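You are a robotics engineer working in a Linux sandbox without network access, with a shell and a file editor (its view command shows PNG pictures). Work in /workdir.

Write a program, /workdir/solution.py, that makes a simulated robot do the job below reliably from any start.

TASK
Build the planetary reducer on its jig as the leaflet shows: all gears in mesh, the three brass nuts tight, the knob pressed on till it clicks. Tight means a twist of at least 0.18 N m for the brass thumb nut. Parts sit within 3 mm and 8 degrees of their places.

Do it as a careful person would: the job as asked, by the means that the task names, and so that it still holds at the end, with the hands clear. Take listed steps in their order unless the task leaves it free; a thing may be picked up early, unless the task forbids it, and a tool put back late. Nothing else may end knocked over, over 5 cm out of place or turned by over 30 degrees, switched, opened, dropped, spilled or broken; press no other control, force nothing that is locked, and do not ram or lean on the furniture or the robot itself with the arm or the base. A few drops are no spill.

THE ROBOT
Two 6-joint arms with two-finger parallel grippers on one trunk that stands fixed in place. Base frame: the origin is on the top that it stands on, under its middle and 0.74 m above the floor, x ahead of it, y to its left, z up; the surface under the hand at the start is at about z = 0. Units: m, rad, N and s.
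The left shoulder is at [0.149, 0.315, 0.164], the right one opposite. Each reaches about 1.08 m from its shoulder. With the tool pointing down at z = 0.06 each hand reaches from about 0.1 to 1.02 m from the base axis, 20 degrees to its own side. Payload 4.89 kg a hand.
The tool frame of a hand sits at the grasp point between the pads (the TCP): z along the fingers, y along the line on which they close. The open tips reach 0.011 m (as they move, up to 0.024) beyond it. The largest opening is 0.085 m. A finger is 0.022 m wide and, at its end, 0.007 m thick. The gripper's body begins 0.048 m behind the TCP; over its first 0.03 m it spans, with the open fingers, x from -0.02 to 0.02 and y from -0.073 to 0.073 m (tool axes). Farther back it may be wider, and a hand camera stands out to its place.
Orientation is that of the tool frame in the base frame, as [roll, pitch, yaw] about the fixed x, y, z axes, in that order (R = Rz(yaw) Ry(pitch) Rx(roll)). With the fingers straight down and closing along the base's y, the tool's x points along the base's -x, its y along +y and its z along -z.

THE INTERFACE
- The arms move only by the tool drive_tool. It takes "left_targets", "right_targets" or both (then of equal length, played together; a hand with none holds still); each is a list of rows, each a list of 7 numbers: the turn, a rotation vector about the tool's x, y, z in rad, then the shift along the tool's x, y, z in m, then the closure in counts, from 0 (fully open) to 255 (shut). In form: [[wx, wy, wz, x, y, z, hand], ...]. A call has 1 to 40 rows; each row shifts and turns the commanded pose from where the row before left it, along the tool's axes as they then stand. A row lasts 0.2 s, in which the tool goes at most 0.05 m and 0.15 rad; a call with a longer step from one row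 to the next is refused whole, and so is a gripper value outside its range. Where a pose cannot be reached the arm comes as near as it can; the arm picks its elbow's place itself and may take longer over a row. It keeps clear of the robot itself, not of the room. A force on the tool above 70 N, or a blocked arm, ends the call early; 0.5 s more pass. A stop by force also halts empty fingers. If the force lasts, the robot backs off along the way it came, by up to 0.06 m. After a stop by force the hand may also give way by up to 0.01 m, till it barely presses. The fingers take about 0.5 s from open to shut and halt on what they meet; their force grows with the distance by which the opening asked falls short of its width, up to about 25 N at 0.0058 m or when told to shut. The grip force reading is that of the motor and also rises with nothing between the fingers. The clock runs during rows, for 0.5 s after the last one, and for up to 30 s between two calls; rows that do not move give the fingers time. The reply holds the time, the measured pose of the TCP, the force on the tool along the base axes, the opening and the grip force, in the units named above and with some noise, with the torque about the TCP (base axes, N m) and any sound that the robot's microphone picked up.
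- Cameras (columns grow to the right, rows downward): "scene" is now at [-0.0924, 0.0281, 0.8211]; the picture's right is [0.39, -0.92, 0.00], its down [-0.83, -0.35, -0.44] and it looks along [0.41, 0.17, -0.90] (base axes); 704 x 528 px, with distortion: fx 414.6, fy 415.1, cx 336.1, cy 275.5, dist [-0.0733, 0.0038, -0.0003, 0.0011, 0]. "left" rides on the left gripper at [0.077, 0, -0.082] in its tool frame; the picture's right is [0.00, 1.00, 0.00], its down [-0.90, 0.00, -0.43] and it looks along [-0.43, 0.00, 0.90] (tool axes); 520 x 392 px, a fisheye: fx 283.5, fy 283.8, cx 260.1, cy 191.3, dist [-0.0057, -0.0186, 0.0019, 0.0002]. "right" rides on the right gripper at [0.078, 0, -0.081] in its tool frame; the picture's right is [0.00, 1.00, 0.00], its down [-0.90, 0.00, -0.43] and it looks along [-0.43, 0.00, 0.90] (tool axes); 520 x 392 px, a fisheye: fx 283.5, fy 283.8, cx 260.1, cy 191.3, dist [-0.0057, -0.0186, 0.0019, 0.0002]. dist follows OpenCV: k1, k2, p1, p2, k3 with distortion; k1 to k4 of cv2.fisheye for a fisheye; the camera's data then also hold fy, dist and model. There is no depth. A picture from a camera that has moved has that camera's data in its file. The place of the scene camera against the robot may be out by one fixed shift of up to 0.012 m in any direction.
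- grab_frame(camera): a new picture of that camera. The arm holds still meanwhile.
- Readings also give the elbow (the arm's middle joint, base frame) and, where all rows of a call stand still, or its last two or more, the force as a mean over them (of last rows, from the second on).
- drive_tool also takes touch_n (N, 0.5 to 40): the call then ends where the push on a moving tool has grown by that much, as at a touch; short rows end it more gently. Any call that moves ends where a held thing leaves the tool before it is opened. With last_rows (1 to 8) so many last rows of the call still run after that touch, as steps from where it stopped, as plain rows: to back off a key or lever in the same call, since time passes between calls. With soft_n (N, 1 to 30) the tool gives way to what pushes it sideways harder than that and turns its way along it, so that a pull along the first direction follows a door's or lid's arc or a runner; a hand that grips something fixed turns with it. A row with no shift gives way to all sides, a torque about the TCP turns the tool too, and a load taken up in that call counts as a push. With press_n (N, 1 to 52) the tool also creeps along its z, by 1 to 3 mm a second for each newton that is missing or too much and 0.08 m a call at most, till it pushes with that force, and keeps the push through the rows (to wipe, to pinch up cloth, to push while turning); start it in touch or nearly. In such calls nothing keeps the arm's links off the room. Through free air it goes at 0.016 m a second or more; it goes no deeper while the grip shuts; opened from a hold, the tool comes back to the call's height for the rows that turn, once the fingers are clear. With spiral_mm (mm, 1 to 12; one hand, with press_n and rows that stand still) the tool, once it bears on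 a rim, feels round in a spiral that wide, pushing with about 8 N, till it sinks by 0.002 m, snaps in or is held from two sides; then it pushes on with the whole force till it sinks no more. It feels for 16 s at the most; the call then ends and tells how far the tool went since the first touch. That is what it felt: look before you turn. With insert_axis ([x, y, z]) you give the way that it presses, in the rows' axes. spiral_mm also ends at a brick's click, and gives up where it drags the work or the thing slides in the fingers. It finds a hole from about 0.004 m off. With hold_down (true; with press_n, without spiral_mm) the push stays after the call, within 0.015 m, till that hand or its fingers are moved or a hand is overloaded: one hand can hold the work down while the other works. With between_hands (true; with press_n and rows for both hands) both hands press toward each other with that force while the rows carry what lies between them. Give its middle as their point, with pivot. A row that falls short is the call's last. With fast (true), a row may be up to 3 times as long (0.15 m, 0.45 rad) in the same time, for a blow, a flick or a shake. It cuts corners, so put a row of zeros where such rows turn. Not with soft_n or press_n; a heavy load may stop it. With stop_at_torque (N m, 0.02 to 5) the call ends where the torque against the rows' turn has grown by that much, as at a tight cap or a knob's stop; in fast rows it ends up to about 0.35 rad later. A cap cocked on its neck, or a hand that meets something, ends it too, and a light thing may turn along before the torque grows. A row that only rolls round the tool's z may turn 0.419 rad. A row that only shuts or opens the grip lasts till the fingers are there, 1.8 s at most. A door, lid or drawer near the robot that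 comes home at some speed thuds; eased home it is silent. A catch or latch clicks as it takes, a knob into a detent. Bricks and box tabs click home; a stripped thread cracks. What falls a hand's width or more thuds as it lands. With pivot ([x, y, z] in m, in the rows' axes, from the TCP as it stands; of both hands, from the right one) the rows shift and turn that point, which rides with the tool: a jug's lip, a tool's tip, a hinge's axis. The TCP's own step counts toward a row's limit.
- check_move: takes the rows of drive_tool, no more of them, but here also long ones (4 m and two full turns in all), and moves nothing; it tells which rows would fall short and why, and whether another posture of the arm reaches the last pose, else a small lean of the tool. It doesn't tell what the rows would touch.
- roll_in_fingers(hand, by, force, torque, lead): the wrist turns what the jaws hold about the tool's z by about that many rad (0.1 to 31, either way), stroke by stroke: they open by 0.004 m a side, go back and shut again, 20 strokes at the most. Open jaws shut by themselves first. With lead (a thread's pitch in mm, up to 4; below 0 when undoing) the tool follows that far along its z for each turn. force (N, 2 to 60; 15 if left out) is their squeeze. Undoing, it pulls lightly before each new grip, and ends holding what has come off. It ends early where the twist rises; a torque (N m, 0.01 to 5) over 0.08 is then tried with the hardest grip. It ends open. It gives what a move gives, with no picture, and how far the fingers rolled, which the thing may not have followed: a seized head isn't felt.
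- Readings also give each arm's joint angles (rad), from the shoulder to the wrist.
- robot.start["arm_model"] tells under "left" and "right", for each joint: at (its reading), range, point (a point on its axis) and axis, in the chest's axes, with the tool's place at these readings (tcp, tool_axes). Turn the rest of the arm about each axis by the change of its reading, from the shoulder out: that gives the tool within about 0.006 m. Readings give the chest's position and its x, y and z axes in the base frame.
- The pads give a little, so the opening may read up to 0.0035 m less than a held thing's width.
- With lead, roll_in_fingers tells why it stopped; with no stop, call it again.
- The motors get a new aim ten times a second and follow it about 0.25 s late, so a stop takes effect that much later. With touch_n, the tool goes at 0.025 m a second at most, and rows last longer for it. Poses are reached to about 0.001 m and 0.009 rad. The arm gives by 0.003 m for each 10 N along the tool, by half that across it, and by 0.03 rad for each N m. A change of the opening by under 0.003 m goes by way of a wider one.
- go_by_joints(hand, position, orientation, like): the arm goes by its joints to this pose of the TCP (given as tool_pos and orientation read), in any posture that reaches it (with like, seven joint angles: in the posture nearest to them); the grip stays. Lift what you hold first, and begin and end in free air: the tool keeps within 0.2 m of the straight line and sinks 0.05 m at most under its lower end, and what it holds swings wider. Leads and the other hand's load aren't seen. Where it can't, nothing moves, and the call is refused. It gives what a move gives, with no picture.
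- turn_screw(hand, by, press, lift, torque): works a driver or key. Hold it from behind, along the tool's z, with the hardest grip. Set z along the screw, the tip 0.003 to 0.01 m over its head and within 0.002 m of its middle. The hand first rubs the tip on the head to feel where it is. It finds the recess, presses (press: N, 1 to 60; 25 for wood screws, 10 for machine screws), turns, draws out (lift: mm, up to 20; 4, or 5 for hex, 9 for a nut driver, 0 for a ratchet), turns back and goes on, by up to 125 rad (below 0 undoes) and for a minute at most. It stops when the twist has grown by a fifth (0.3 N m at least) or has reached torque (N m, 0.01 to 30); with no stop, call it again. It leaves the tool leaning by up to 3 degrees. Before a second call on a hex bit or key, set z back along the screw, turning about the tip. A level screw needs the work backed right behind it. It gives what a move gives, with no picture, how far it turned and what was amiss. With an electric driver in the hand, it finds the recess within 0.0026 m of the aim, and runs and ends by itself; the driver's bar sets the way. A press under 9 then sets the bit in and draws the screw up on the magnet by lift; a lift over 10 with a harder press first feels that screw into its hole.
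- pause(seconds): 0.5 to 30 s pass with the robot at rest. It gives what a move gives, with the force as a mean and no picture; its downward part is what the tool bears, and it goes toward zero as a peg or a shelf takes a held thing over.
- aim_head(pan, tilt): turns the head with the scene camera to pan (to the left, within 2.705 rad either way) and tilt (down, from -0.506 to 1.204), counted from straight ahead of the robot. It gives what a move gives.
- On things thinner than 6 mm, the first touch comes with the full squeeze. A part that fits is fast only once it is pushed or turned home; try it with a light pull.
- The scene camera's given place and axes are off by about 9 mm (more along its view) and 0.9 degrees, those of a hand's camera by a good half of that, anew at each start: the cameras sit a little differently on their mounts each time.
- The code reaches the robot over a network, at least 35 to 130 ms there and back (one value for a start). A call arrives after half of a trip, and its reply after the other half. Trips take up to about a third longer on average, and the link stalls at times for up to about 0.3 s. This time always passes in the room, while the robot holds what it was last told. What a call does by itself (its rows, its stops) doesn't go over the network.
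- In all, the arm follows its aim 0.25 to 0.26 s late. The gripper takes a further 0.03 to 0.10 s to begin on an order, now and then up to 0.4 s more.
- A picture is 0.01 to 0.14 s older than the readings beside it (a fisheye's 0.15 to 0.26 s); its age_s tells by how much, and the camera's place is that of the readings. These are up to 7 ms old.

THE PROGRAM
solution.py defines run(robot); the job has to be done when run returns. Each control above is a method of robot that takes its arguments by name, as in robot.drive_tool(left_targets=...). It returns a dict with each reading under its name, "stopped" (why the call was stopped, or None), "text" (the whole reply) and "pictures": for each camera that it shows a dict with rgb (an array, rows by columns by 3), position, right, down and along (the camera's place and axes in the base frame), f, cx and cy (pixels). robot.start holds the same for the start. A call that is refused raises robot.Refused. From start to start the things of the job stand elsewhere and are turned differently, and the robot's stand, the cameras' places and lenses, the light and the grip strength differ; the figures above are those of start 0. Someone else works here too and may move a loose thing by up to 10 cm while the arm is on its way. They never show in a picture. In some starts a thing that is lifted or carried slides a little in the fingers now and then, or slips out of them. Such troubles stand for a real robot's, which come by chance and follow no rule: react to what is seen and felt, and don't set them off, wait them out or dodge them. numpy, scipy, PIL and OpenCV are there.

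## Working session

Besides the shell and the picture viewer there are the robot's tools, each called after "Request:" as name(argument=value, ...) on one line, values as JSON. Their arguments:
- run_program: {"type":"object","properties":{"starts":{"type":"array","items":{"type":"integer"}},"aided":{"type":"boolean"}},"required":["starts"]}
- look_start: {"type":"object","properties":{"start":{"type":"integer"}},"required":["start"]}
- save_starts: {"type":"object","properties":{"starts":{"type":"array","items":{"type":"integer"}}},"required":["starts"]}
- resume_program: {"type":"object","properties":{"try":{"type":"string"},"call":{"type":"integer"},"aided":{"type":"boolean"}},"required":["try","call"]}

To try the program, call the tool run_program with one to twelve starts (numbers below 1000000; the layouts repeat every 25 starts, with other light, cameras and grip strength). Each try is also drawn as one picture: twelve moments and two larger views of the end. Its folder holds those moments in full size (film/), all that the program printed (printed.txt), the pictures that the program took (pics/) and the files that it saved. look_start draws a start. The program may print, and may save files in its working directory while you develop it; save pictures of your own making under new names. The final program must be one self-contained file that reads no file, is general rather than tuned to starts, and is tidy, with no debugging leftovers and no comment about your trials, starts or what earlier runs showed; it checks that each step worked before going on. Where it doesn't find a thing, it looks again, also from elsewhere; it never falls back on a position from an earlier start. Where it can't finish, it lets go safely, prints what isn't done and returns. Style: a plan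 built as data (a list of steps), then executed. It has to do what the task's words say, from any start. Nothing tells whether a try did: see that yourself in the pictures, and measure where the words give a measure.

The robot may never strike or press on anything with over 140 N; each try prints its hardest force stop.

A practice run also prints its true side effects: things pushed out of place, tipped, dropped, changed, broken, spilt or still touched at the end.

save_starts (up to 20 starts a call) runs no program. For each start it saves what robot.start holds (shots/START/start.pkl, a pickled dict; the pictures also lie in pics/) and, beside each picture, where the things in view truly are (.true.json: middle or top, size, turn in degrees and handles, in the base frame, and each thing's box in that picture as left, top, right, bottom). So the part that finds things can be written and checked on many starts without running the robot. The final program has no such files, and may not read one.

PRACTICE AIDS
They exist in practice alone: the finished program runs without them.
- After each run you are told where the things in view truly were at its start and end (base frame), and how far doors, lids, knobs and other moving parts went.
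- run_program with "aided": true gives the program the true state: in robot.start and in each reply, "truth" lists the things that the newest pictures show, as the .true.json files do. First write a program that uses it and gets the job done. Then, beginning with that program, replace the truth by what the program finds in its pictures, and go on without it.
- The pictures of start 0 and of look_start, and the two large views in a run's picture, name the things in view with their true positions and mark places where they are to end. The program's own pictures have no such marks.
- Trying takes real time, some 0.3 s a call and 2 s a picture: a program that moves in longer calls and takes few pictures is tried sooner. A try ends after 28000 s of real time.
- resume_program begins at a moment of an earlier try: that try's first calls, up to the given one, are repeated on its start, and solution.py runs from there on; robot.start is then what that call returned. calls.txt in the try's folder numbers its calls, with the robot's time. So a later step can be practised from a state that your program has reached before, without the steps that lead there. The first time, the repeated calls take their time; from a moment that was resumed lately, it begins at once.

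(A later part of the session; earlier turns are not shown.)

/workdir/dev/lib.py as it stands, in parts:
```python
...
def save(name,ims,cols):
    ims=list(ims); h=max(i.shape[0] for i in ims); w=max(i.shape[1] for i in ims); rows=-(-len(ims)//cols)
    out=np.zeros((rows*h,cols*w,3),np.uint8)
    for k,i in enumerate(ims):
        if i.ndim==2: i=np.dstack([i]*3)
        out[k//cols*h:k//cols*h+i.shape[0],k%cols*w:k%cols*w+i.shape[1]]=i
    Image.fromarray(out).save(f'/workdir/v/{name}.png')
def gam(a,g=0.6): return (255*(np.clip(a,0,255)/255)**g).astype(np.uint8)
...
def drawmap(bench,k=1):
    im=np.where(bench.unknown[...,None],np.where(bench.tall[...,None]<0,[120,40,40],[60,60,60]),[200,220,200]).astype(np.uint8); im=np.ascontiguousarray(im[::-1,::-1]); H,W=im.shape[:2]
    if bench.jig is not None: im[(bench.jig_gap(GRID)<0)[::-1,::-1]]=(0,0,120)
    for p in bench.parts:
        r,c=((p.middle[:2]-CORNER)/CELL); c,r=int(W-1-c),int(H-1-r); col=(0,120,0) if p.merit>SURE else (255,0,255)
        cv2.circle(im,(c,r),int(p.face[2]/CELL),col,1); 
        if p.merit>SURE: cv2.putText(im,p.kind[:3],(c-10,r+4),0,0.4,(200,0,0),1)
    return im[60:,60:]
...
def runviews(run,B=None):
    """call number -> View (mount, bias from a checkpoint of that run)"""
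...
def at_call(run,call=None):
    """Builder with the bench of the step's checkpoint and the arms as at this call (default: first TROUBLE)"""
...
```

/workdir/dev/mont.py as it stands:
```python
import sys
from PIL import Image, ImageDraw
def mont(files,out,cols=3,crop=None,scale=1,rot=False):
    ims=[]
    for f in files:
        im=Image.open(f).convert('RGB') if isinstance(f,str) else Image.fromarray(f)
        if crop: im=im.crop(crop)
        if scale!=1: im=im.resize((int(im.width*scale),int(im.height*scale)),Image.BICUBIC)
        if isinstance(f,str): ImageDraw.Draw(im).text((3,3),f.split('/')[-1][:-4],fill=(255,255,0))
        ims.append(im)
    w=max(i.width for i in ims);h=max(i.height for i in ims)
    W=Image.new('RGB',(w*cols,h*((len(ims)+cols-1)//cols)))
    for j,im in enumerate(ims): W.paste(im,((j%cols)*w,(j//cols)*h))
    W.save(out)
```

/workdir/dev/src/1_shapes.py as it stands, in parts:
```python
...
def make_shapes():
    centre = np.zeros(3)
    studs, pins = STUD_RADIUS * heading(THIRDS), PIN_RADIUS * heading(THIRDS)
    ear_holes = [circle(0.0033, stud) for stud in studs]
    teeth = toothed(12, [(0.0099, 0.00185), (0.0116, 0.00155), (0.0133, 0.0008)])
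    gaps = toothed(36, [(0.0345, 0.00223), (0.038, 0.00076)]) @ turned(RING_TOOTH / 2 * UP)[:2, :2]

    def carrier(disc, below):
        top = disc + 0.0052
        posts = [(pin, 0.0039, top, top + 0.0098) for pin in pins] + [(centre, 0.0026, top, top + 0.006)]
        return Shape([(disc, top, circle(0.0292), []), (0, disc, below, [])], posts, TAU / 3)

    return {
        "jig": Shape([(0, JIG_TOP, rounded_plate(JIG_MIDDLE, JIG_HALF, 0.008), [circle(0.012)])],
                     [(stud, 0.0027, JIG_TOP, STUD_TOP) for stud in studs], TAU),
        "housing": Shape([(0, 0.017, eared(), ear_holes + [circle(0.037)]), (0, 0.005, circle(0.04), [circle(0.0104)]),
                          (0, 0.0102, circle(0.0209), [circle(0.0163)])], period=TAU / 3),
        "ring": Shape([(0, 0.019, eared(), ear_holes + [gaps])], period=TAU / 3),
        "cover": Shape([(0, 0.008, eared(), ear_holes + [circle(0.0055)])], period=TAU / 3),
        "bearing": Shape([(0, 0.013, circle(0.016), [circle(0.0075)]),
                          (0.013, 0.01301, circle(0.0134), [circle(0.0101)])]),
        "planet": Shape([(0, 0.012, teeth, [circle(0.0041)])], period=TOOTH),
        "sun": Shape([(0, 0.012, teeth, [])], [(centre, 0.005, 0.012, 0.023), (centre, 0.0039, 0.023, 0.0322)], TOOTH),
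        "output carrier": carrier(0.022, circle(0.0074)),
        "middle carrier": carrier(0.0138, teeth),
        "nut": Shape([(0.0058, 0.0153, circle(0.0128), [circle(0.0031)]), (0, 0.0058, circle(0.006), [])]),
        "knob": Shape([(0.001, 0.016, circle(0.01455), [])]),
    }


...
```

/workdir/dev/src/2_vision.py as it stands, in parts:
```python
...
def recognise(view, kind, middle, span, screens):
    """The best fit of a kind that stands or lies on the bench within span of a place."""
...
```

View /workdir/v/a.png

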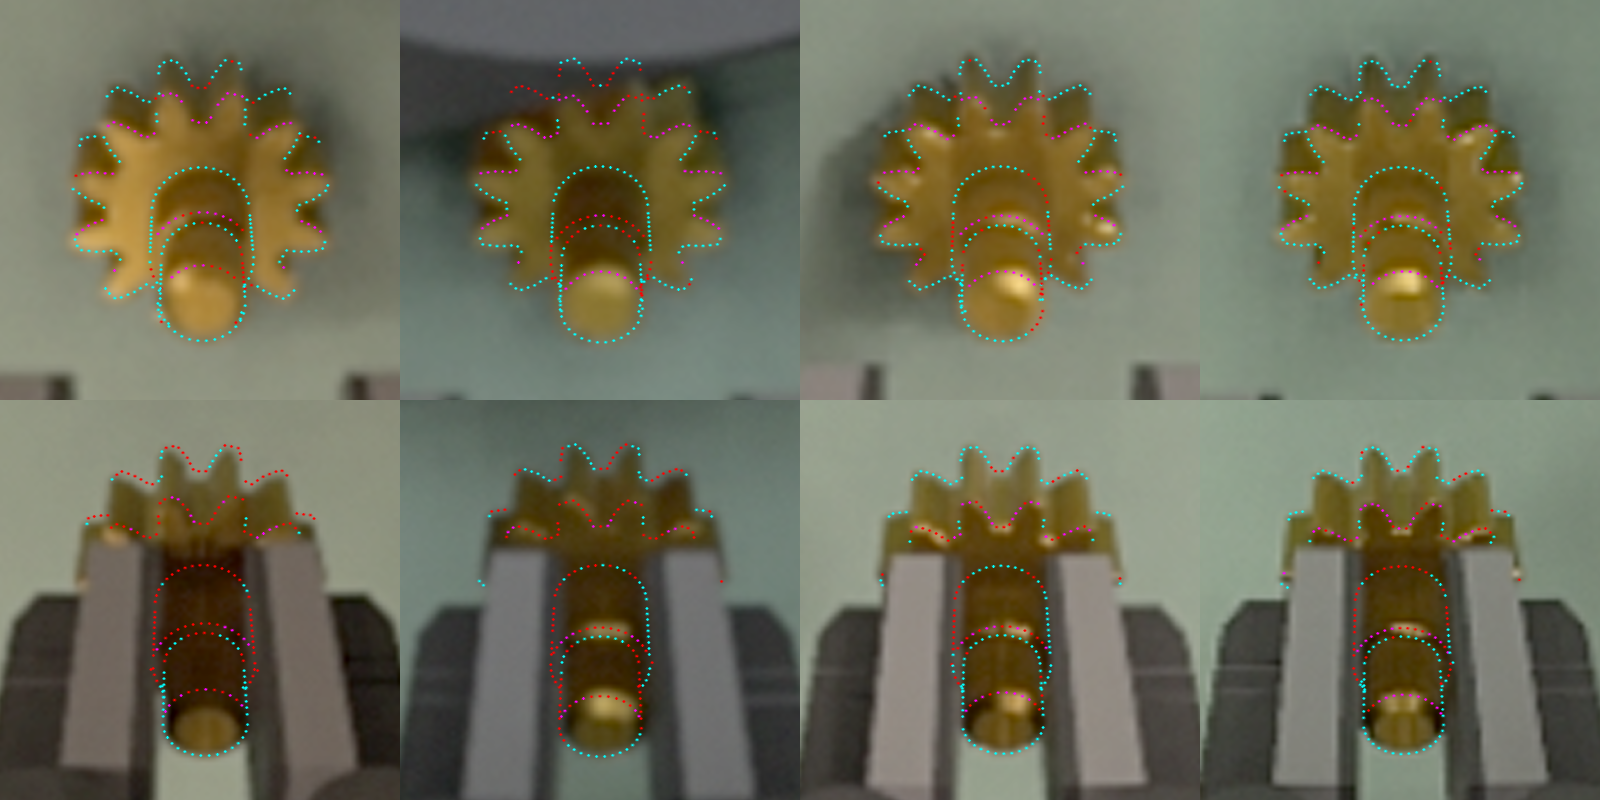

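```bash
cd /workdir && sed -i 's/"planet": Shape(\[(0, 0.012, teeth/"planet": Shape([(CHAMFER, 0.012, teeth/; s/"sun": Shape(\[(0, 0.012, teeth, \[\])\], /"sun": Shape([(CHAMFER, 0.012, teeth, [])],\n                     /; s/^TOOTH, RING_TOOTH = \(.*\)/TOOTH, RING_TOOTH = \1\nCHAMFER = 0.0013  # a gear'"'"'s teeth reach their full length this far above its underside/' dev/src/1_shapes.py && grep -n CHAMFER dev/src/1_shapes.py && sed -n '/STEP 2/,$p' runs/027_start10/log.txt | grep '#' | head -5 | cut -c1-200; cat > dev/e1.py <<'E'
from lib import *
B,V=runviews('027_start10'); B,_=at_call('027_start10',10000)
ns=[n for n in V if V[n].step==2]
v=V[ns[0]]; f=recognise(v,'output carrier',np.array([0.172,0.513,0.018]),0.01,[]); print(f.support,f.pose.p,np.degrees(f.pose.tilt),f.pose.R[:,2])
B9,V9=runviews('023_start9'); n9=[n for n in V9 if V9[n].step==2][0]
m=drawmap(B.bench); 
save('a',[cv2.resize(gam(v.rgb),None,fx=1.1,fy=1.1),cv2.resize(gam(V9[n9].rgb),None,fx=1.1,fy=1.1),cv2.resize(m[120:450,130:560],None,fx=1.3,fy=1.3)],3)
E
dev/py e1.py
```

```text
9:CHAMFER = 0.0013  # a gear's teeth reach their full length this far above its underside
130:        "planet": Shape([(CHAMFER, 0.012, teeth, [circle(0.0041)])], period=TOOTH),
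131:        "sun": Shape([(CHAMFER, 0.012, teeth, [])],
   # STEP 2 output carrier
   # examine knob 1. [0.3906 0.3456 0.    ] {'knob': 1.0, 'output carrier': 0.22} [0.3915 0.3483 0.    ] [0.0012 0.    ]
   # examine output carrier 0.62 [0.1762 0.5087 0.    ] {'output carrier': 0.84} [0.1858 0.5132 0.0043] [125.92  43.07]
   # hold merit 0.
   # TROUBLE neither hand can take the output carrier
0.8339106 [0.18583056 0.51325521 0.004361  ] 43.02872202466361 [-0.68118515  0.04010785  0.73101173]
```

View /workdir/v/a.png

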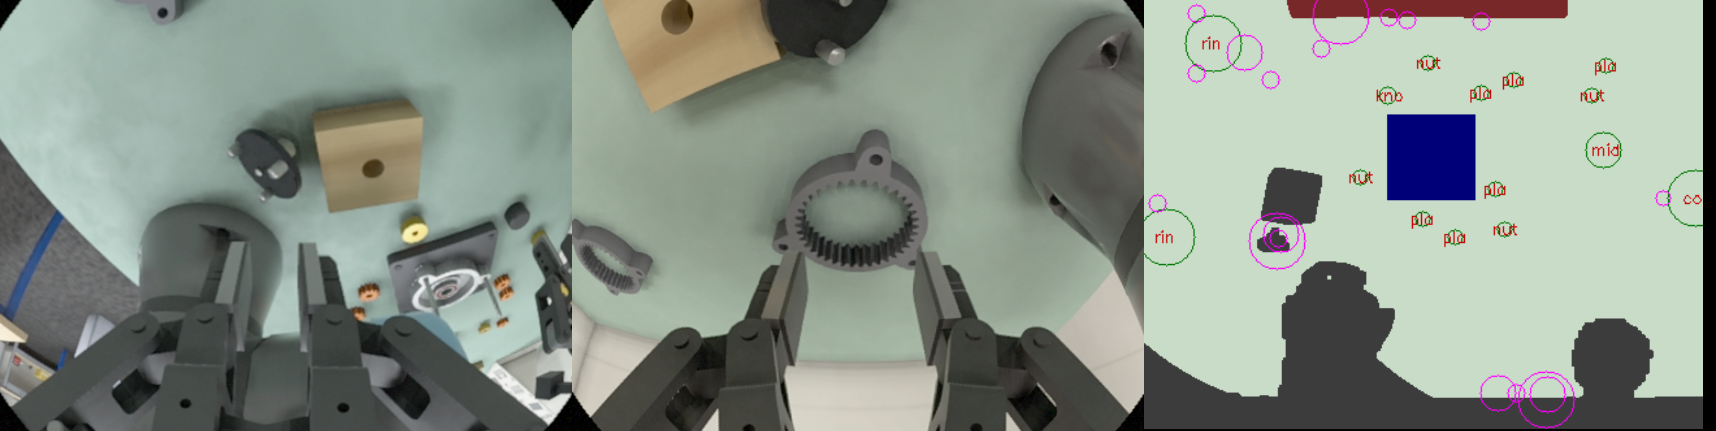

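```bash
cd /workdir; wc -l dev/src/*.py; cat dev/src/0_head.py dev/src/1_shapes.py
```

```text
  108 dev/src/0_head.py
  140 dev/src/1_shapes.py
  189 dev/src/2_vision.py
  128 dev/src/3_robot.py
  132 dev/src/3a_spotting.py
  162 dev/src/4_bench.py
  254 dev/src/5_arm.py
  175 dev/src/6_scout.py
  240 dev/src/7_handle.py
  353 dev/src/8_build.py
 1881 total
"""Builds the planetary reducer on its jig, in the leaflet's order.

The hand cameras survey the bench and are calibrated on the jig.  Every part is
located by fitting its outline to a close picture, measured again in the fingers
and put in under force guard.  Its height and a last picture show whether it sits.
Units are m, rad and N; places are in the base frame unless a name says otherwise.
"""
from collections import namedtuple
from dataclasses import dataclass

import cv2
import numpy as np
from scipy.optimize import least_squares
from scipy.spatial.transform import Rotation

TAU = 2 * np.pi
UP = np.array([0.0, 0.0, 1.0])


class Trouble(Exception):
    """Something did not go as planned; the step may be tried again."""


class Blocked(Trouble):
    """A move has no clear way, or was stopped on it."""


class Missing(Trouble):
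    """A thing was not found, wherever the cameras looked."""


class Slipped(Trouble):
    """The part is no longer in the fingers."""


# ---------------------------------------------------------------- geometry

def wrap(angle, period=TAU):
    return (angle + period / 2) % period - period / 2


def heading(angle):
    """Level unit vector, or vectors, at this angle from the base's x."""
    angle = np.asarray(angle, float)
    return np.stack([np.cos(angle), np.sin(angle), np.zeros_like(angle)], -1)


def turned(vector):
    return Rotation.from_rotvec(vector).as_matrix()


def pointing_down(yaw, lean=0.0):
    """Tool axes with the camera looking toward yaw and the fingers leaning that way."""
    return turned(yaw * UP) @ turned([0, -lean, 0]) @ np.diag([-1.0, 1.0, -1.0])


def norm(vectors):
    return np.linalg.norm(vectors, axis=-1)


@dataclass
class Pose:
    """A place p and axes R."""
    p: np.ndarray
    R: np.ndarray

    @staticmethod
    def level(x, y, z, yaw=0.0):
        return Pose(np.array([x, y, z], float), turned(yaw * UP))

    @property
    def yaw(self):
        return np.arctan2(self.R[1, 0], self.R[0, 0])

    @property
    def tilt(self):
        return np.arccos(min(1.0, abs(self.R[2, 2])))

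    def __matmul__(self, other):
        return Pose(self.p + self.R @ other.p, self.R @ other.R)

    def inverse(self):
        return Pose(-self.R.T @ self.p, self.R.T)

    def apply(self, points):
        return np.asarray(points) @ self.R.T + self.p

    def shifted(self, by):
        return Pose(self.p + by, self.R)

    def at_height(self, z):
        return self.shifted((z - self.p[2]) * UP)

    def spun(self, angle, about=None):
        """Turned about the upright line through a point, or through its own place."""
        about = self.p if about is None else about
        spin = turned(angle * UP)
        return Pose(about + spin @ (self.p - about), spin @ self.R)


def line(start, end, step=0.03, turn=0.13):
    """Evenly spaced poses on the straight way to end, without start."""
    spin = Rotation.from_matrix(start.R.T @ end.R).as_rotvec()
    count = int(np.ceil(max(norm(end.p - start.p) / step, norm(spin) / turn, 1e-9)))
    return [Pose(start.p + (end.p - start.p) * s, start.R @ turned(spin * s))
            for s in np.arange(1, count + 1) / count]


# ---------------------------------------------------------------- the kit

STUD_RADIUS, PIN_RADIUS = 0.052, 0.024
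STUD_TOP, JIG_TOP = 0.085, 0.014
MAT = 0.002  # the bench's mat hides this much of what stands on it
JIG_MIDDLE, JIG_HALF = np.array([0.0039, 0.0]), np.array([0.066, 0.068])
THIRDS = np.arange(3) * TAU / 3
TOOTH, RING_TOOTH = TAU / 12, TAU / 36
CHAMFER = 0.0013  # a gear's teeth reach their full length this far above its underside


def resampled(polygon, spacing=0.0008):
    closed = np.vstack([polygon, polygon[:1]])
    run = np.concatenate([[0], np.cumsum(norm(np.diff(closed, axis=0)))])
    at = np.linspace(0, run[-1], int(run[-1] / spacing), endpoint=False)
    return np.stack([np.interp(at, run, closed[:, i]) for i in (0, 1)], -1)


def circle(radius, centre=(0, 0)):
    return np.asarray(centre)[:2] + radius * heading(np.linspace(0, TAU, 180, endpoint=False))[:, :2]


def toothed(count, flank):
    """Outline with a tooth along x; flank lists (radius, half width) from root to tip."""
    side = [(r, half / r) for r, half in flank]
    tooth = [(r, -a) for r, a in side] + side[::-1]
    return np.array([r * heading(a + k * TAU / count)[:2] for k in range(count) for r, a in tooth])


def rounded_plate(middle, half, radius):
    corners = middle + np.array([[1, 1], [-1, 1], [-1, -1], [1, -1]]) * (half - radius)
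    return np.vstack([circle(radius, corner)[45 * k:45 * k + 45] for k, corner in enumerate(corners)])


def eared():
    """The round outline with three ears, one along x, that housing, rings and cover share."""
    end = [STUD_RADIUS, 0] + 0.008 * heading(np.linspace(-1.38, 1.38, 25))[:, :2]
    third = np.vstack([end, 0.044 * heading(np.linspace(0.225, TAU / 3 - 0.225, 60))[:, :2]])
    return np.vstack([third @ turned(a * UP)[:2, :2].T for a in THIRDS])


class Shape:
    """A solid of upright prisms (bottom, top, outline, holes) and the edges it shows.

    posts are round prisms (centre, radius, bottom, top) whose sides count as edges too.
    period is the turn after which the solid looks the same; 0 for a round one.
    """
    CELL = 0.00025

    def __init__(self, prisms, posts=(), period=0.0):
        self.posts, self.period = posts, period
        prisms = list(prisms) + [(z0, z1, circle(r, c), []) for c, r, z0, z1 in posts]
        self.height = max(prism[1] for prism in prisms)
        self.radius = max(norm(prism[2]).max() for prism in prisms)
        self.middle = int(self.radius / self.CELL) + 4
        size = (2 * self.middle + 1,) * 2
        self.floor, self.roof = np.full(size, np.inf), np.full(size, -np.inf)
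        rims = []
        for z0, z1, outline, holes in prisms:
            contours = [outline] + [hole[::-1] for hole in holes]
            cells = [np.round((c / self.CELL + self.middle) * 16).astype(np.int32) for c in contours]
            inside = cv2.fillPoly(np.zeros(size, np.uint8), cells, 1, shift=4) > 0
            self.floor[inside] = np.minimum(self.floor[inside], z0)
            self.roof[inside] = np.maximum(self.roof[inside], z1)
            for contour in contours:
                points = resampled(contour, 0.0006 + self.radius / 80)
                along = np.roll(points, -1, 0) - np.roll(points, 1, 0)
                along /= norm(along)[:, None]
                for z, other in ((z1, z0), (z0, z1)):
                    rims.append(np.column_stack([points, np.full(len(points), z), along,
                                                 np.full(len(points), other - z)]))
        self.rims = np.vstack(rims)

    def top_near(self, point):
        """The highest rim that shut fingertips meet over this point."""
        return self.rims[norm(self.rims[:, :2] - point[:2]) < 0.016, 2].max()

    def covers(self, points, eye):
        """Which points the solid hides from the eye (both in its own frame)."""
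        rays = eye - points
        reach = np.minimum((self.height - points[:, 2]) / np.maximum(rays[:, 2], 1e-6), 1.0)
        shares = np.linspace(0.01, 1, 12 + int(self.height / 0.003))[:, None, None]
        way = points + shares * rays * reach[:, None]
        cells = np.clip(np.round(way[..., :2] / self.CELL).astype(int) + self.middle, 0, 2 * self.middle)
        column, row, z = cells[..., 0], cells[..., 1], way[..., 2]
        return ((self.floor[row, column] < z) & (z < self.roof[row, column] - 1e-5)).any(0)

    def edges(self, eye):
        """Points and directions of the edges seen from the eye, and which are outlines."""
        points, wall = self.rims[:, :3], self.rims[:, 5]
        along = np.column_stack([self.rims[:, 3:5], np.zeros(len(wall))])
        outward = np.cross(along, UP)
        rays = eye - points
        wall_seen = (outward * rays).sum(1) * np.abs(wall) / (rays * rays).sum(1)
        outline = (wall_seen < 0) == (wall < 0)
        keep = outline | (wall_seen > 0.014)
        found = [(points[keep], along[keep], outward[keep], outline[keep])]
        for centre, radius, z0, z1 in self.posts:
            across = np.cross(eye - centre, UP)
            across /= norm(across) + 1e-9
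            axis = centre + np.arange(z0 + 0.001, z1 - 0.001, 0.001)[:, None] * UP
            ones = np.ones((len(axis), 1))
            found += [(axis + radius * out, ones * UP, ones * out, ones[:, 0] > 0) for out in (across, -across)]
        points, along, outward, outline = (np.concatenate(column) for column in zip(*found))
        seen = ~self.covers(points + 0.0004 * outward, eye)
        return points[seen], along[seen], outline[seen]


def make_shapes():
    centre = np.zeros(3)
    studs, pins = STUD_RADIUS * heading(THIRDS), PIN_RADIUS * heading(THIRDS)
    ear_holes = [circle(0.0033, stud) for stud in studs]
    teeth = toothed(12, [(0.0099, 0.00185), (0.0116, 0.00155), (0.0133, 0.0008)])
    gaps = toothed(36, [(0.0345, 0.00223), (0.038, 0.00076)]) @ turned(RING_TOOTH / 2 * UP)[:2, :2]

    def carrier(disc, below):
        top = disc + 0.0052
        posts = [(pin, 0.0039, top, top + 0.0098) for pin in pins] + [(centre, 0.0026, top, top + 0.006)]
        return Shape([(disc, top, circle(0.0292), []), (0, disc, below, [])], posts, TAU / 3)

    return {
        "jig": Shape([(0, JIG_TOP, rounded_plate(JIG_MIDDLE, JIG_HALF, 0.008), [circle(0.012)])],
                     [(stud, 0.0027, JIG_TOP, STUD_TOP) for stud in studs], TAU),
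        "housing": Shape([(0, 0.017, eared(), ear_holes + [circle(0.037)]), (0, 0.005, circle(0.04), [circle(0.0104)]),
                          (0, 0.0102, circle(0.0209), [circle(0.0163)])], period=TAU / 3),
        "ring": Shape([(0, 0.019, eared(), ear_holes + [gaps])], period=TAU / 3),
        "cover": Shape([(0, 0.008, eared(), ear_holes + [circle(0.0055)])], period=TAU / 3),
        "bearing": Shape([(0, 0.013, circle(0.016), [circle(0.0075)]),
                          (0.013, 0.01301, circle(0.0134), [circle(0.0101)])]),
        "planet": Shape([(CHAMFER, 0.012, teeth, [circle(0.0041)])], period=TOOTH),
        "sun": Shape([(CHAMFER, 0.012, teeth, [])],
                     [(centre, 0.005, 0.012, 0.023), (centre, 0.0039, 0.023, 0.0322)], TOOTH),
        "output carrier": carrier(0.022, circle(0.0074)),
        "middle carrier": carrier(0.0138, teeth),
        "nut": Shape([(0.0058, 0.0153, circle(0.0128), [circle(0.0031)]), (0, 0.0058, circle(0.006), [])]),
        "knob": Shape([(0.001, 0.016, circle(0.01455), [])]),
    }


SHAPES = make_shapes()
```

```bash
cd /workdir; cat dev/src/2_vision.py dev/src/3_robot.py
```

```text
# ---------------------------------------------------------------- pictures

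def in_sight(eye, points, balls, margin=0.0):
    """Which points no ball hides from the eye; margin widens the balls by that angle."""
    rays, centres = points - eye, balls[:, :3] - eye
    length = norm(rays)[:, None]
    ahead = np.clip(rays @ centres.T / length, 0, None)
    miss = (centres * centres).sum(1) - ahead ** 2 - (balls[:, 3] + margin * ahead) ** 2
    return ~((miss < 0) & (ahead < length) & (norm(centres) > 0.06)).any(1)


class View:
    """A hand camera's picture.  mount corrects the camera's given place (shift, turn)."""

    def __init__(self, picture, mount, tool, balls):
        self.picture, self.tool, self.balls = picture, tool, balls
        self.rgb = picture["rgb"].astype(np.float32)
        self.tone = cv2.GaussianBlur(np.sqrt(self.rgb + 6), (0, 0), 0.6)
        axes = np.array([picture["right"], picture["down"], picture["along"]], float).T
        self.given = Pose(np.array(picture["position"], float), Rotation.from_matrix(axes).as_matrix())
        self.set_mount(mount)

    def set_mount(self, mount):
        self.camera = self.given @ Pose(mount[:3], turned(mount[3:]))

    def project(self, points):
        local = (points - self.camera.p) @ self.camera.R
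        off_axis = norm(local[..., :2]) + 1e-12
        angle = np.arctan2(off_axis, local[..., 2])
        bent = angle * np.polyval([*self.picture["dist"][::-1], 1], np.minimum(angle, 1.3) ** 2)
        focal = np.array([self.picture["f"], self.picture["fy"]])
        return local[..., :2] * (bent / off_axis)[..., None] * focal + [self.picture["cx"], self.picture["cy"]]

    def shows(self, points, margin=0.0):
        """Which points lie within the picture and are not behind the robot."""
        pixels = self.project(points)
        size = np.array(self.rgb.shape[1::-1])
        seen = (((pixels > 4) & (pixels < size - 5)).all(-1)
                & (norm(pixels - size / 2) < 0.54 * size[0]))
        seen[seen] = in_sight(self.camera.p, points[seen], self.balls, margin)
        return seen

    def sample(self, image, pixels):
        pixels = pixels.astype(np.float32)
        return cv2.remap(image, pixels[..., 0], pixels[..., 1], cv2.INTER_LINEAR)

    def contrast(self, pixels, normals):
        """How sharply the colour changes across an edge at these pixels."""
        return norm(self.sample(self.tone, pixels + 0.75 * normals)
                    - self.sample(self.tone, pixels - 0.75 * normals))

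    def edges(self, shape, pose, screens=()):
        """The shape's visible edge points (own frame), their pixels, normals and outline flags.

        screens are (shape, pose) pairs that may stand in the way.
        """
        points, along, outline = shape.edges(pose.inverse().apply(self.camera.p))
        points += np.maximum(MAT - pose.apply(points)[:, 2:], 0) * pose.R[2]
        placed = pose.apply(points)
        seen = self.shows(placed)
        for screen, at in screens:
            into = at.inverse()
            seen &= ~screen.covers(into.apply(placed), into.apply(self.camera.p))
        pixels = self.project(placed[seen])
        ahead = self.project(pose.apply(points[seen] + 0.0002 * along[seen])) - pixels
        normals = ahead[:, ::-1] * [1, -1] / (norm(ahead)[:, None] + 1e-12)
        return points[seen], pixels, normals, outline[seen]

    def trace(self, shape, pose, span, screens=()):
        """For each visible edge point, the sharpest edge within span pixels and its weight."""
        points, pixels, normals, outline = self.edges(shape, pose, screens)
        if len(points) < 12:
            raise Trouble("the part is hidden from the camera")
        offsets = np.arange(-span - 0.5, span + 0.51, 0.5)
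        sharp = self.contrast(pixels[:, None] + offsets[:, None] * normals[:, None], normals[:, None])
        before, peak, after = sharp[:, :-2], sharp[:, 1:-1], sharp[:, 2:]
        merit = np.where((peak >= before) & (peak > after), peak, 0) * np.exp(-(offsets[1:-1] / span) ** 2)
        best = np.arange(len(points)), merit.argmax(1)
        bend = np.minimum(before[best] - 2 * peak[best] + after[best], -1e-6)
        offset = offsets[1:-1][best[1]] + np.clip(0.25 * (before[best] - after[best]) / bend, -0.25, 0.25)
        weight = np.clip((peak[best] - FAINT_EDGE) / FAINT_EDGE, 0, 1) * (merit[best] > 0)
        return Trace(points, pixels + offset[:, None] * normals, normals, offset, weight, outline)


FAINT_EDGE = 0.2
Trace = namedtuple("Trace", "points pixels normals offset weight outline")
Fit = namedtuple("Fit", "pose support")


def spins(shape, pose, turn=None):
    """The pose turned about the shape's own axis, in small steps up to turn either way."""
    turn = shape.period / 2 if turn is None else turn
    count = 1 + 2 * int(np.ceil(turn * shape.radius / 0.0013))
    return [pose @ Pose.level(0, 0, 0, angle) for angle in np.linspace(-turn, turn, count)]


def search(view, shape, trials, span, screens=()):
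    """The trial pose and level shift within span that put the shape's outline on edges."""
    step = 1.3 * norm(trials[0].p - view.camera.p) / view.picture["f"]
    grid = np.arange(-np.ceil(span / step), np.ceil(span / step) + 1) * step
    shifts = np.array([(x, y, 0) for x in grid for y in grid])
    best, best_score = trials[0], -1
    for trial in trials:
        points, _, normals, outline = view.edges(shape, trial, screens)
        pick = np.flatnonzero(outline)[::1 + outline.sum() // 150]
        if len(pick) < 12:
            continue
        sharp = view.contrast(view.project(trial.apply(points[pick]) + shifts[:, None]), normals[pick])
        scores = (sharp / (sharp + 4 * FAINT_EDGE)).mean(1)
        if scores.max() > best_score:
            best, best_score = trial.shifted(shifts[scores.argmax()]), scores.max()
    return best


def fit(views, shape, pose, freedom, screens=(), mount=None, spans=(3, 2, 1.5, 1.5)):
    """Refines a pose on the edges in the views.

    freedom is how far it is likely off: three shifts and three turns, in the base's axes.
    With mount, that camera correction is refined too, in place.
    """
    scale = np.concatenate([freedom, np.zeros(6) if mount is None else [0.01] * 3 + [0.015] * 3])
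    free = scale > 0
    first_mount = None if mount is None else mount.copy()

    def settle(values):
        change = np.zeros(12)
        change[free] = values * scale[free]
        if mount is not None:
            mount[:] = first_mount + change[6:]
            for view in views:
                view.set_mount(mount)
        return Pose(pose.p + change[:3], turned(change[3:6]) @ pose.R)

    def misses(values):
        placed = settle(values)
        gaps = [((view.project(placed.apply(t.points)) - t.pixels) * t.normals).sum(1)
                for view, t in zip(views, traces)]
        gaps = np.concatenate(gaps)
        return np.concatenate([trust * np.sign(gaps) * np.sqrt(np.log1p((gaps / 0.5) ** 2)), values])

    values = np.zeros(free.sum())
    for span in spans:
        placed = settle(values)
        traces = [view.trace(shape, placed, span, screens) for view in views]
        trust = 0.5 * np.sqrt(np.concatenate([t.weight * np.where(t.outline, 1, 0.4) for t in traces]))
        values = least_squares(misses, values, max_nfev=10, ftol=1e-4).x
    placed = settle(values)
    return Fit(placed, min(support(view, shape, placed, screens) for view in views))


def likeliest(fits):
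    return max(fits, key=lambda fit: fit.support)


def support(view, shape, pose, screens=()):
    """The share of the shape's outline that the picture bears out."""
    trace = view.trace(shape, pose, 1.5, screens)
    return np.mean((trace.weight * (np.abs(trace.offset) < 0.9))[trace.outline])


ON_BENCH = np.array([0.003, 0.003, 0, 0, 0, 0.1])
TOPPLED = np.array([0.003, 0.003, 0.0005, 0.05, 0.05, 0.1])
# The tilts, in degrees, at which a kind comes to rest when it falls over.
RESTS = {"output carrier": (43,), "middle carrier": (40,), "nut": (40,)}


def resting(shape, middle, tilt, toward):
    """The pose of a shape that lies on the bench with its axis tilted toward a heading."""
    axes = turned(toward * UP) @ turned([0, tilt, 0])
    origin = middle - axes[:, 2] * shape.height / 2
    return Pose(origin, axes).at_height(-(shape.rims[:, :3] @ axes[2]).min())


def recognise(view, kind, middle, span, screens):
    """The best fit of a kind that stands or lies on the bench within span of a place."""
    shape = SHAPES[kind]
    try:
        start = search(view, shape, spins(shape, Pose.level(*middle[:2], 0)), span, screens)
        fits = [fit([view], shape, start, ON_BENCH, screens)]
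        for tilt in np.radians(RESTS.get(kind, ()) if fits[0].support < 0.8 else ()):
            trials = [resting(shape, middle, tilt, toward) for toward in np.arange(36) * TAU / 36]
            start = search(view, shape, trials, span, screens)
            start = search(view, shape, spins(shape, start), 0.002, screens)
            fits.append(fit([view], shape, start, TOPPLED, screens, spans=(4, 3, 2, 1.5)))
    except Trouble:
        return Fit(None, 0.0)
    return likeliest(fits)


# ---------------------------------------------------------------- the robot's body

OPEN = 0.0853
CAMERA_IN_TOOL = np.array([0.078, 0.0, -0.081])
CAMERA_PITCH = 0.443
SHOULDER_Z, UPPER_ARM, FOREARM = 0.164, 0.425, 0.392
SIDE_OFFSET, WRIST_LINK, HAND_LENGTH = 0.134, 0.1, 0.242


def tip_reach(width):
    """How far the fingertips stand beyond the TCP at this opening."""
    link = 0.05715
    return 0.0243 - link + np.sqrt(link ** 2 - (width / 2 - 0.0059) ** 2)


def hand_balls(width):
    """Balls (x, y, z, radius; tool frame) that fill the fingers, gripper and camera."""
    pad, tip = width / 2, tip_reach(width)
    finger = [(x, pad + 0.0035, tip - 0.0035, 0.0035) for x in (-0.008, 0, 0.008)]
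    finger += [(x, pad + 0.007, tip - back, 0.007)
               for x in (-0.0045, 0.0045) for back in (0.013, 0.024, 0.035)]
    finger += [(x, pad + 0.013, tip - 0.049, 0.012) for x in (-0.007, 0.007)]
    finger += [(0, pad + 0.025, tip - 0.060, 0.0135), (0, 0.045 + width / 6, -0.064, 0.0145)]
    finger += [(x, 0.021, -0.062, 0.014) for x in (-0.007, 0.007)]
    body = [(0, 0, -0.066, 0.018), (0, 0, -0.100, 0.04), (0, 0, -0.135, 0.04),
            (0.050, 0, -0.112, 0.018), (0.086, 0, -0.100, 0.023)]
    return np.array(finger + [(x, -y, z, r) for x, y, z, r in finger] + body)


def rod_balls(start, end, radius, count):
    """A row of balls for each pair of end points."""
    shares = np.linspace(0, 1, count)[:, None]
    centres = np.asarray(start)[..., None, :] * (1 - shares) + np.asarray(end)[..., None, :] * shares
    return np.concatenate([centres, np.full(centres.shape[:-1] + (1,), radius)], -1)


def ball_gaps(some, others):
    """For each of some balls, its gap to the nearest of the others."""
    a, b = some[..., :3], others[..., :3]
    squares = ((a * a).sum(-1)[..., :, None] + (b * b).sum(-1)[..., None, :]
               - 2 * a @ np.swapaxes(b, -1, -2))
    return (np.sqrt(np.maximum(squares, 0)) - others[..., None, :, 3]).min(-1) - some[..., 3]


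class Chain:
    """Kinematics of one arm, in the posture it starts in; the left mirrors the right."""

    def __init__(self, model):
        self.base = np.array([*model["point"][0][:2], 0.0])
        self.mirror = np.array([1.0, np.sign(model["axis"][0][2]), 1.0])
        self.low, self.high = np.delete(np.array(model["range"]), 2, axis=0).T

    def _links(self, q):
        ahead, side = heading(q[:, 0]), heading(q[:, 0] + TAU / 4)

        def in_plane(angle):
            return ahead * np.sin(angle)[:, None] + UP * np.cos(angle)[:, None]

        pitch = q[:, 1] + q[:, 2] - q[:, 3]
        link = in_plane(pitch + TAU / 4)
        z = -in_plane(pitch) * np.sin(q[:, 4:5]) + side * np.cos(q[:, 4:5])
        x = -link * np.cos(q[:, 5:]) - np.cross(z, link) * np.sin(q[:, 5:])
        shoulder = np.zeros_like(ahead) + SHOULDER_Z * UP
        elbow = shoulder + UPPER_ARM * in_plane(q[:, 1])
        wrist = elbow + FOREARM * in_plane(q[:, 1] + q[:, 2])
        points = [self.base + v * self.mirror for v in (shoulder, elbow, wrist)]
        return points + [v * self.mirror for v in (side, link, x, z)]

    def forward(self, q):
        """TCP places and axes for rows of joint angles."""
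        _, _, wrist, side, link, x, z = self._links(q)
        places = wrist + SIDE_OFFSET * side + WRIST_LINK * link + HAND_LENGTH * z
        return places, np.stack([x, np.cross(z, x), z], -1)

    def poses(self, q):
        return [Pose(p, R) for p, R in zip(*self.forward(q))]

    def inverse(self, poses, margin=0.05):
        """Rows of joint angles for the poses, or None if one is out of reach or within margin of a limit."""
        x, z = (np.array([pose.R[:, i] for pose in poses]) * self.mirror for i in (0, 2))
        hand = (np.array([pose.p for pose in poses]) - self.base) * self.mirror - HAND_LENGTH * z
        radius = norm(hand[:, :2])
        if radius.min() < SIDE_OFFSET + 0.02:
            return None
        pan = wrap(np.arctan2(hand[:, 1], hand[:, 0]) - np.arcsin(SIDE_OFFSET / radius))
        ahead, side = heading(pan), heading(pan + TAU / 4)
        link = np.cross(z, side)
        link /= norm(link)[:, None]
        wrist = hand - WRIST_LINK * link
        out, rise = (wrist * ahead).sum(1), wrist[:, 2] - SHOULDER_Z
        bend = (out ** 2 + rise ** 2 - UPPER_ARM ** 2 - FOREARM ** 2) / (2 * UPPER_ARM * FOREARM)
        if bend.max() > np.cos(6 * margin):
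            return None
        elbow = np.arccos(np.maximum(bend, -1))
        lift = np.arctan2(out, rise) - np.arctan2(FOREARM * np.sin(elbow), UPPER_ARM + FOREARM * bend)
        pitch = np.arctan2(-link[:, 2], (link * ahead).sum(1))
        roll = np.arctan2(-(x * np.cross(z, link)).sum(1), -(x * link).sum(1))
        q = np.stack([pan, lift, elbow, lift + elbow - pitch, np.arccos((z * side).sum(1)), roll], 1)
        within = (q > self.low + margin).all() and (q < self.high - margin).all()
        return q if within and np.abs(np.diff(q, axis=0)).max(initial=0) < 1 else None

    def balls(self, q, width):
        """Balls that fill the trunk end, the outer links and the hand, for each row of q."""
        shoulder, elbow, wrist, side, link, _, z = self._links(q)
        bend = wrist + SIDE_OFFSET * side
        inner = [rod_balls(shoulder - 0.16 * UP, shoulder - 0.15 * UP, 0.076, 1),
                 rod_balls(shoulder - 0.11 * UP, shoulder, 0.062, 4),
                 rod_balls(shoulder + 0.05 * side, shoulder + 0.15 * side, 0.062, 3),
                 rod_balls(shoulder + 0.138 * side, elbow + 0.138 * side, 0.052, 9)]
        outer = [rod_balls(elbow + 0.01 * side, elbow + 0.15 * side, 0.06, 4),
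                 rod_balls(elbow + 0.007 * side, wrist + 0.007 * side, 0.042, 10),
                 rod_balls(wrist - 0.01 * side, bend, 0.043, 5)]
        head = [rod_balls(bend - 0.02 * link, bend + WRIST_LINK * link, 0.043, 4),
                rod_balls(bend + WRIST_LINK * link - 0.02 * z, bend + WRIST_LINK * link + 0.08 * z, 0.043, 4)]
        hand = self.carried(q, hand_balls(width))
        return np.concatenate(inner, 1), np.concatenate(outer, 1), np.concatenate(head + [hand], 1)

    def carried(self, q, balls):
        """Balls given in the tool frame, as they lie for each row of q."""
        places, axes = self.forward(q)
        centres = places[:, None] + balls[:, :3] @ np.swapaxes(axes, 1, 2)
        return np.concatenate([centres, np.broadcast_to(balls[:, 3:], centres.shape[:2] + (1,))], -1)


MAST = np.concatenate(
    [rod_balls([0, 0, 0.08], [-0.1, 0, 0.8], 0.026, 24), [[-0.15, 0, 0.83, 0.13], [0, 0, 0.03, 0.04]],
     np.column_stack([0.035 * heading(np.arange(12) * TAU / 12) + 0.012 * UP, np.full(12, 0.017)])]
    + [rod_balls([-0.09, y, 0.066], [0.064, y, 0.066], 0.012, 12) for y in (-0.015, 0, 0.015)])
```

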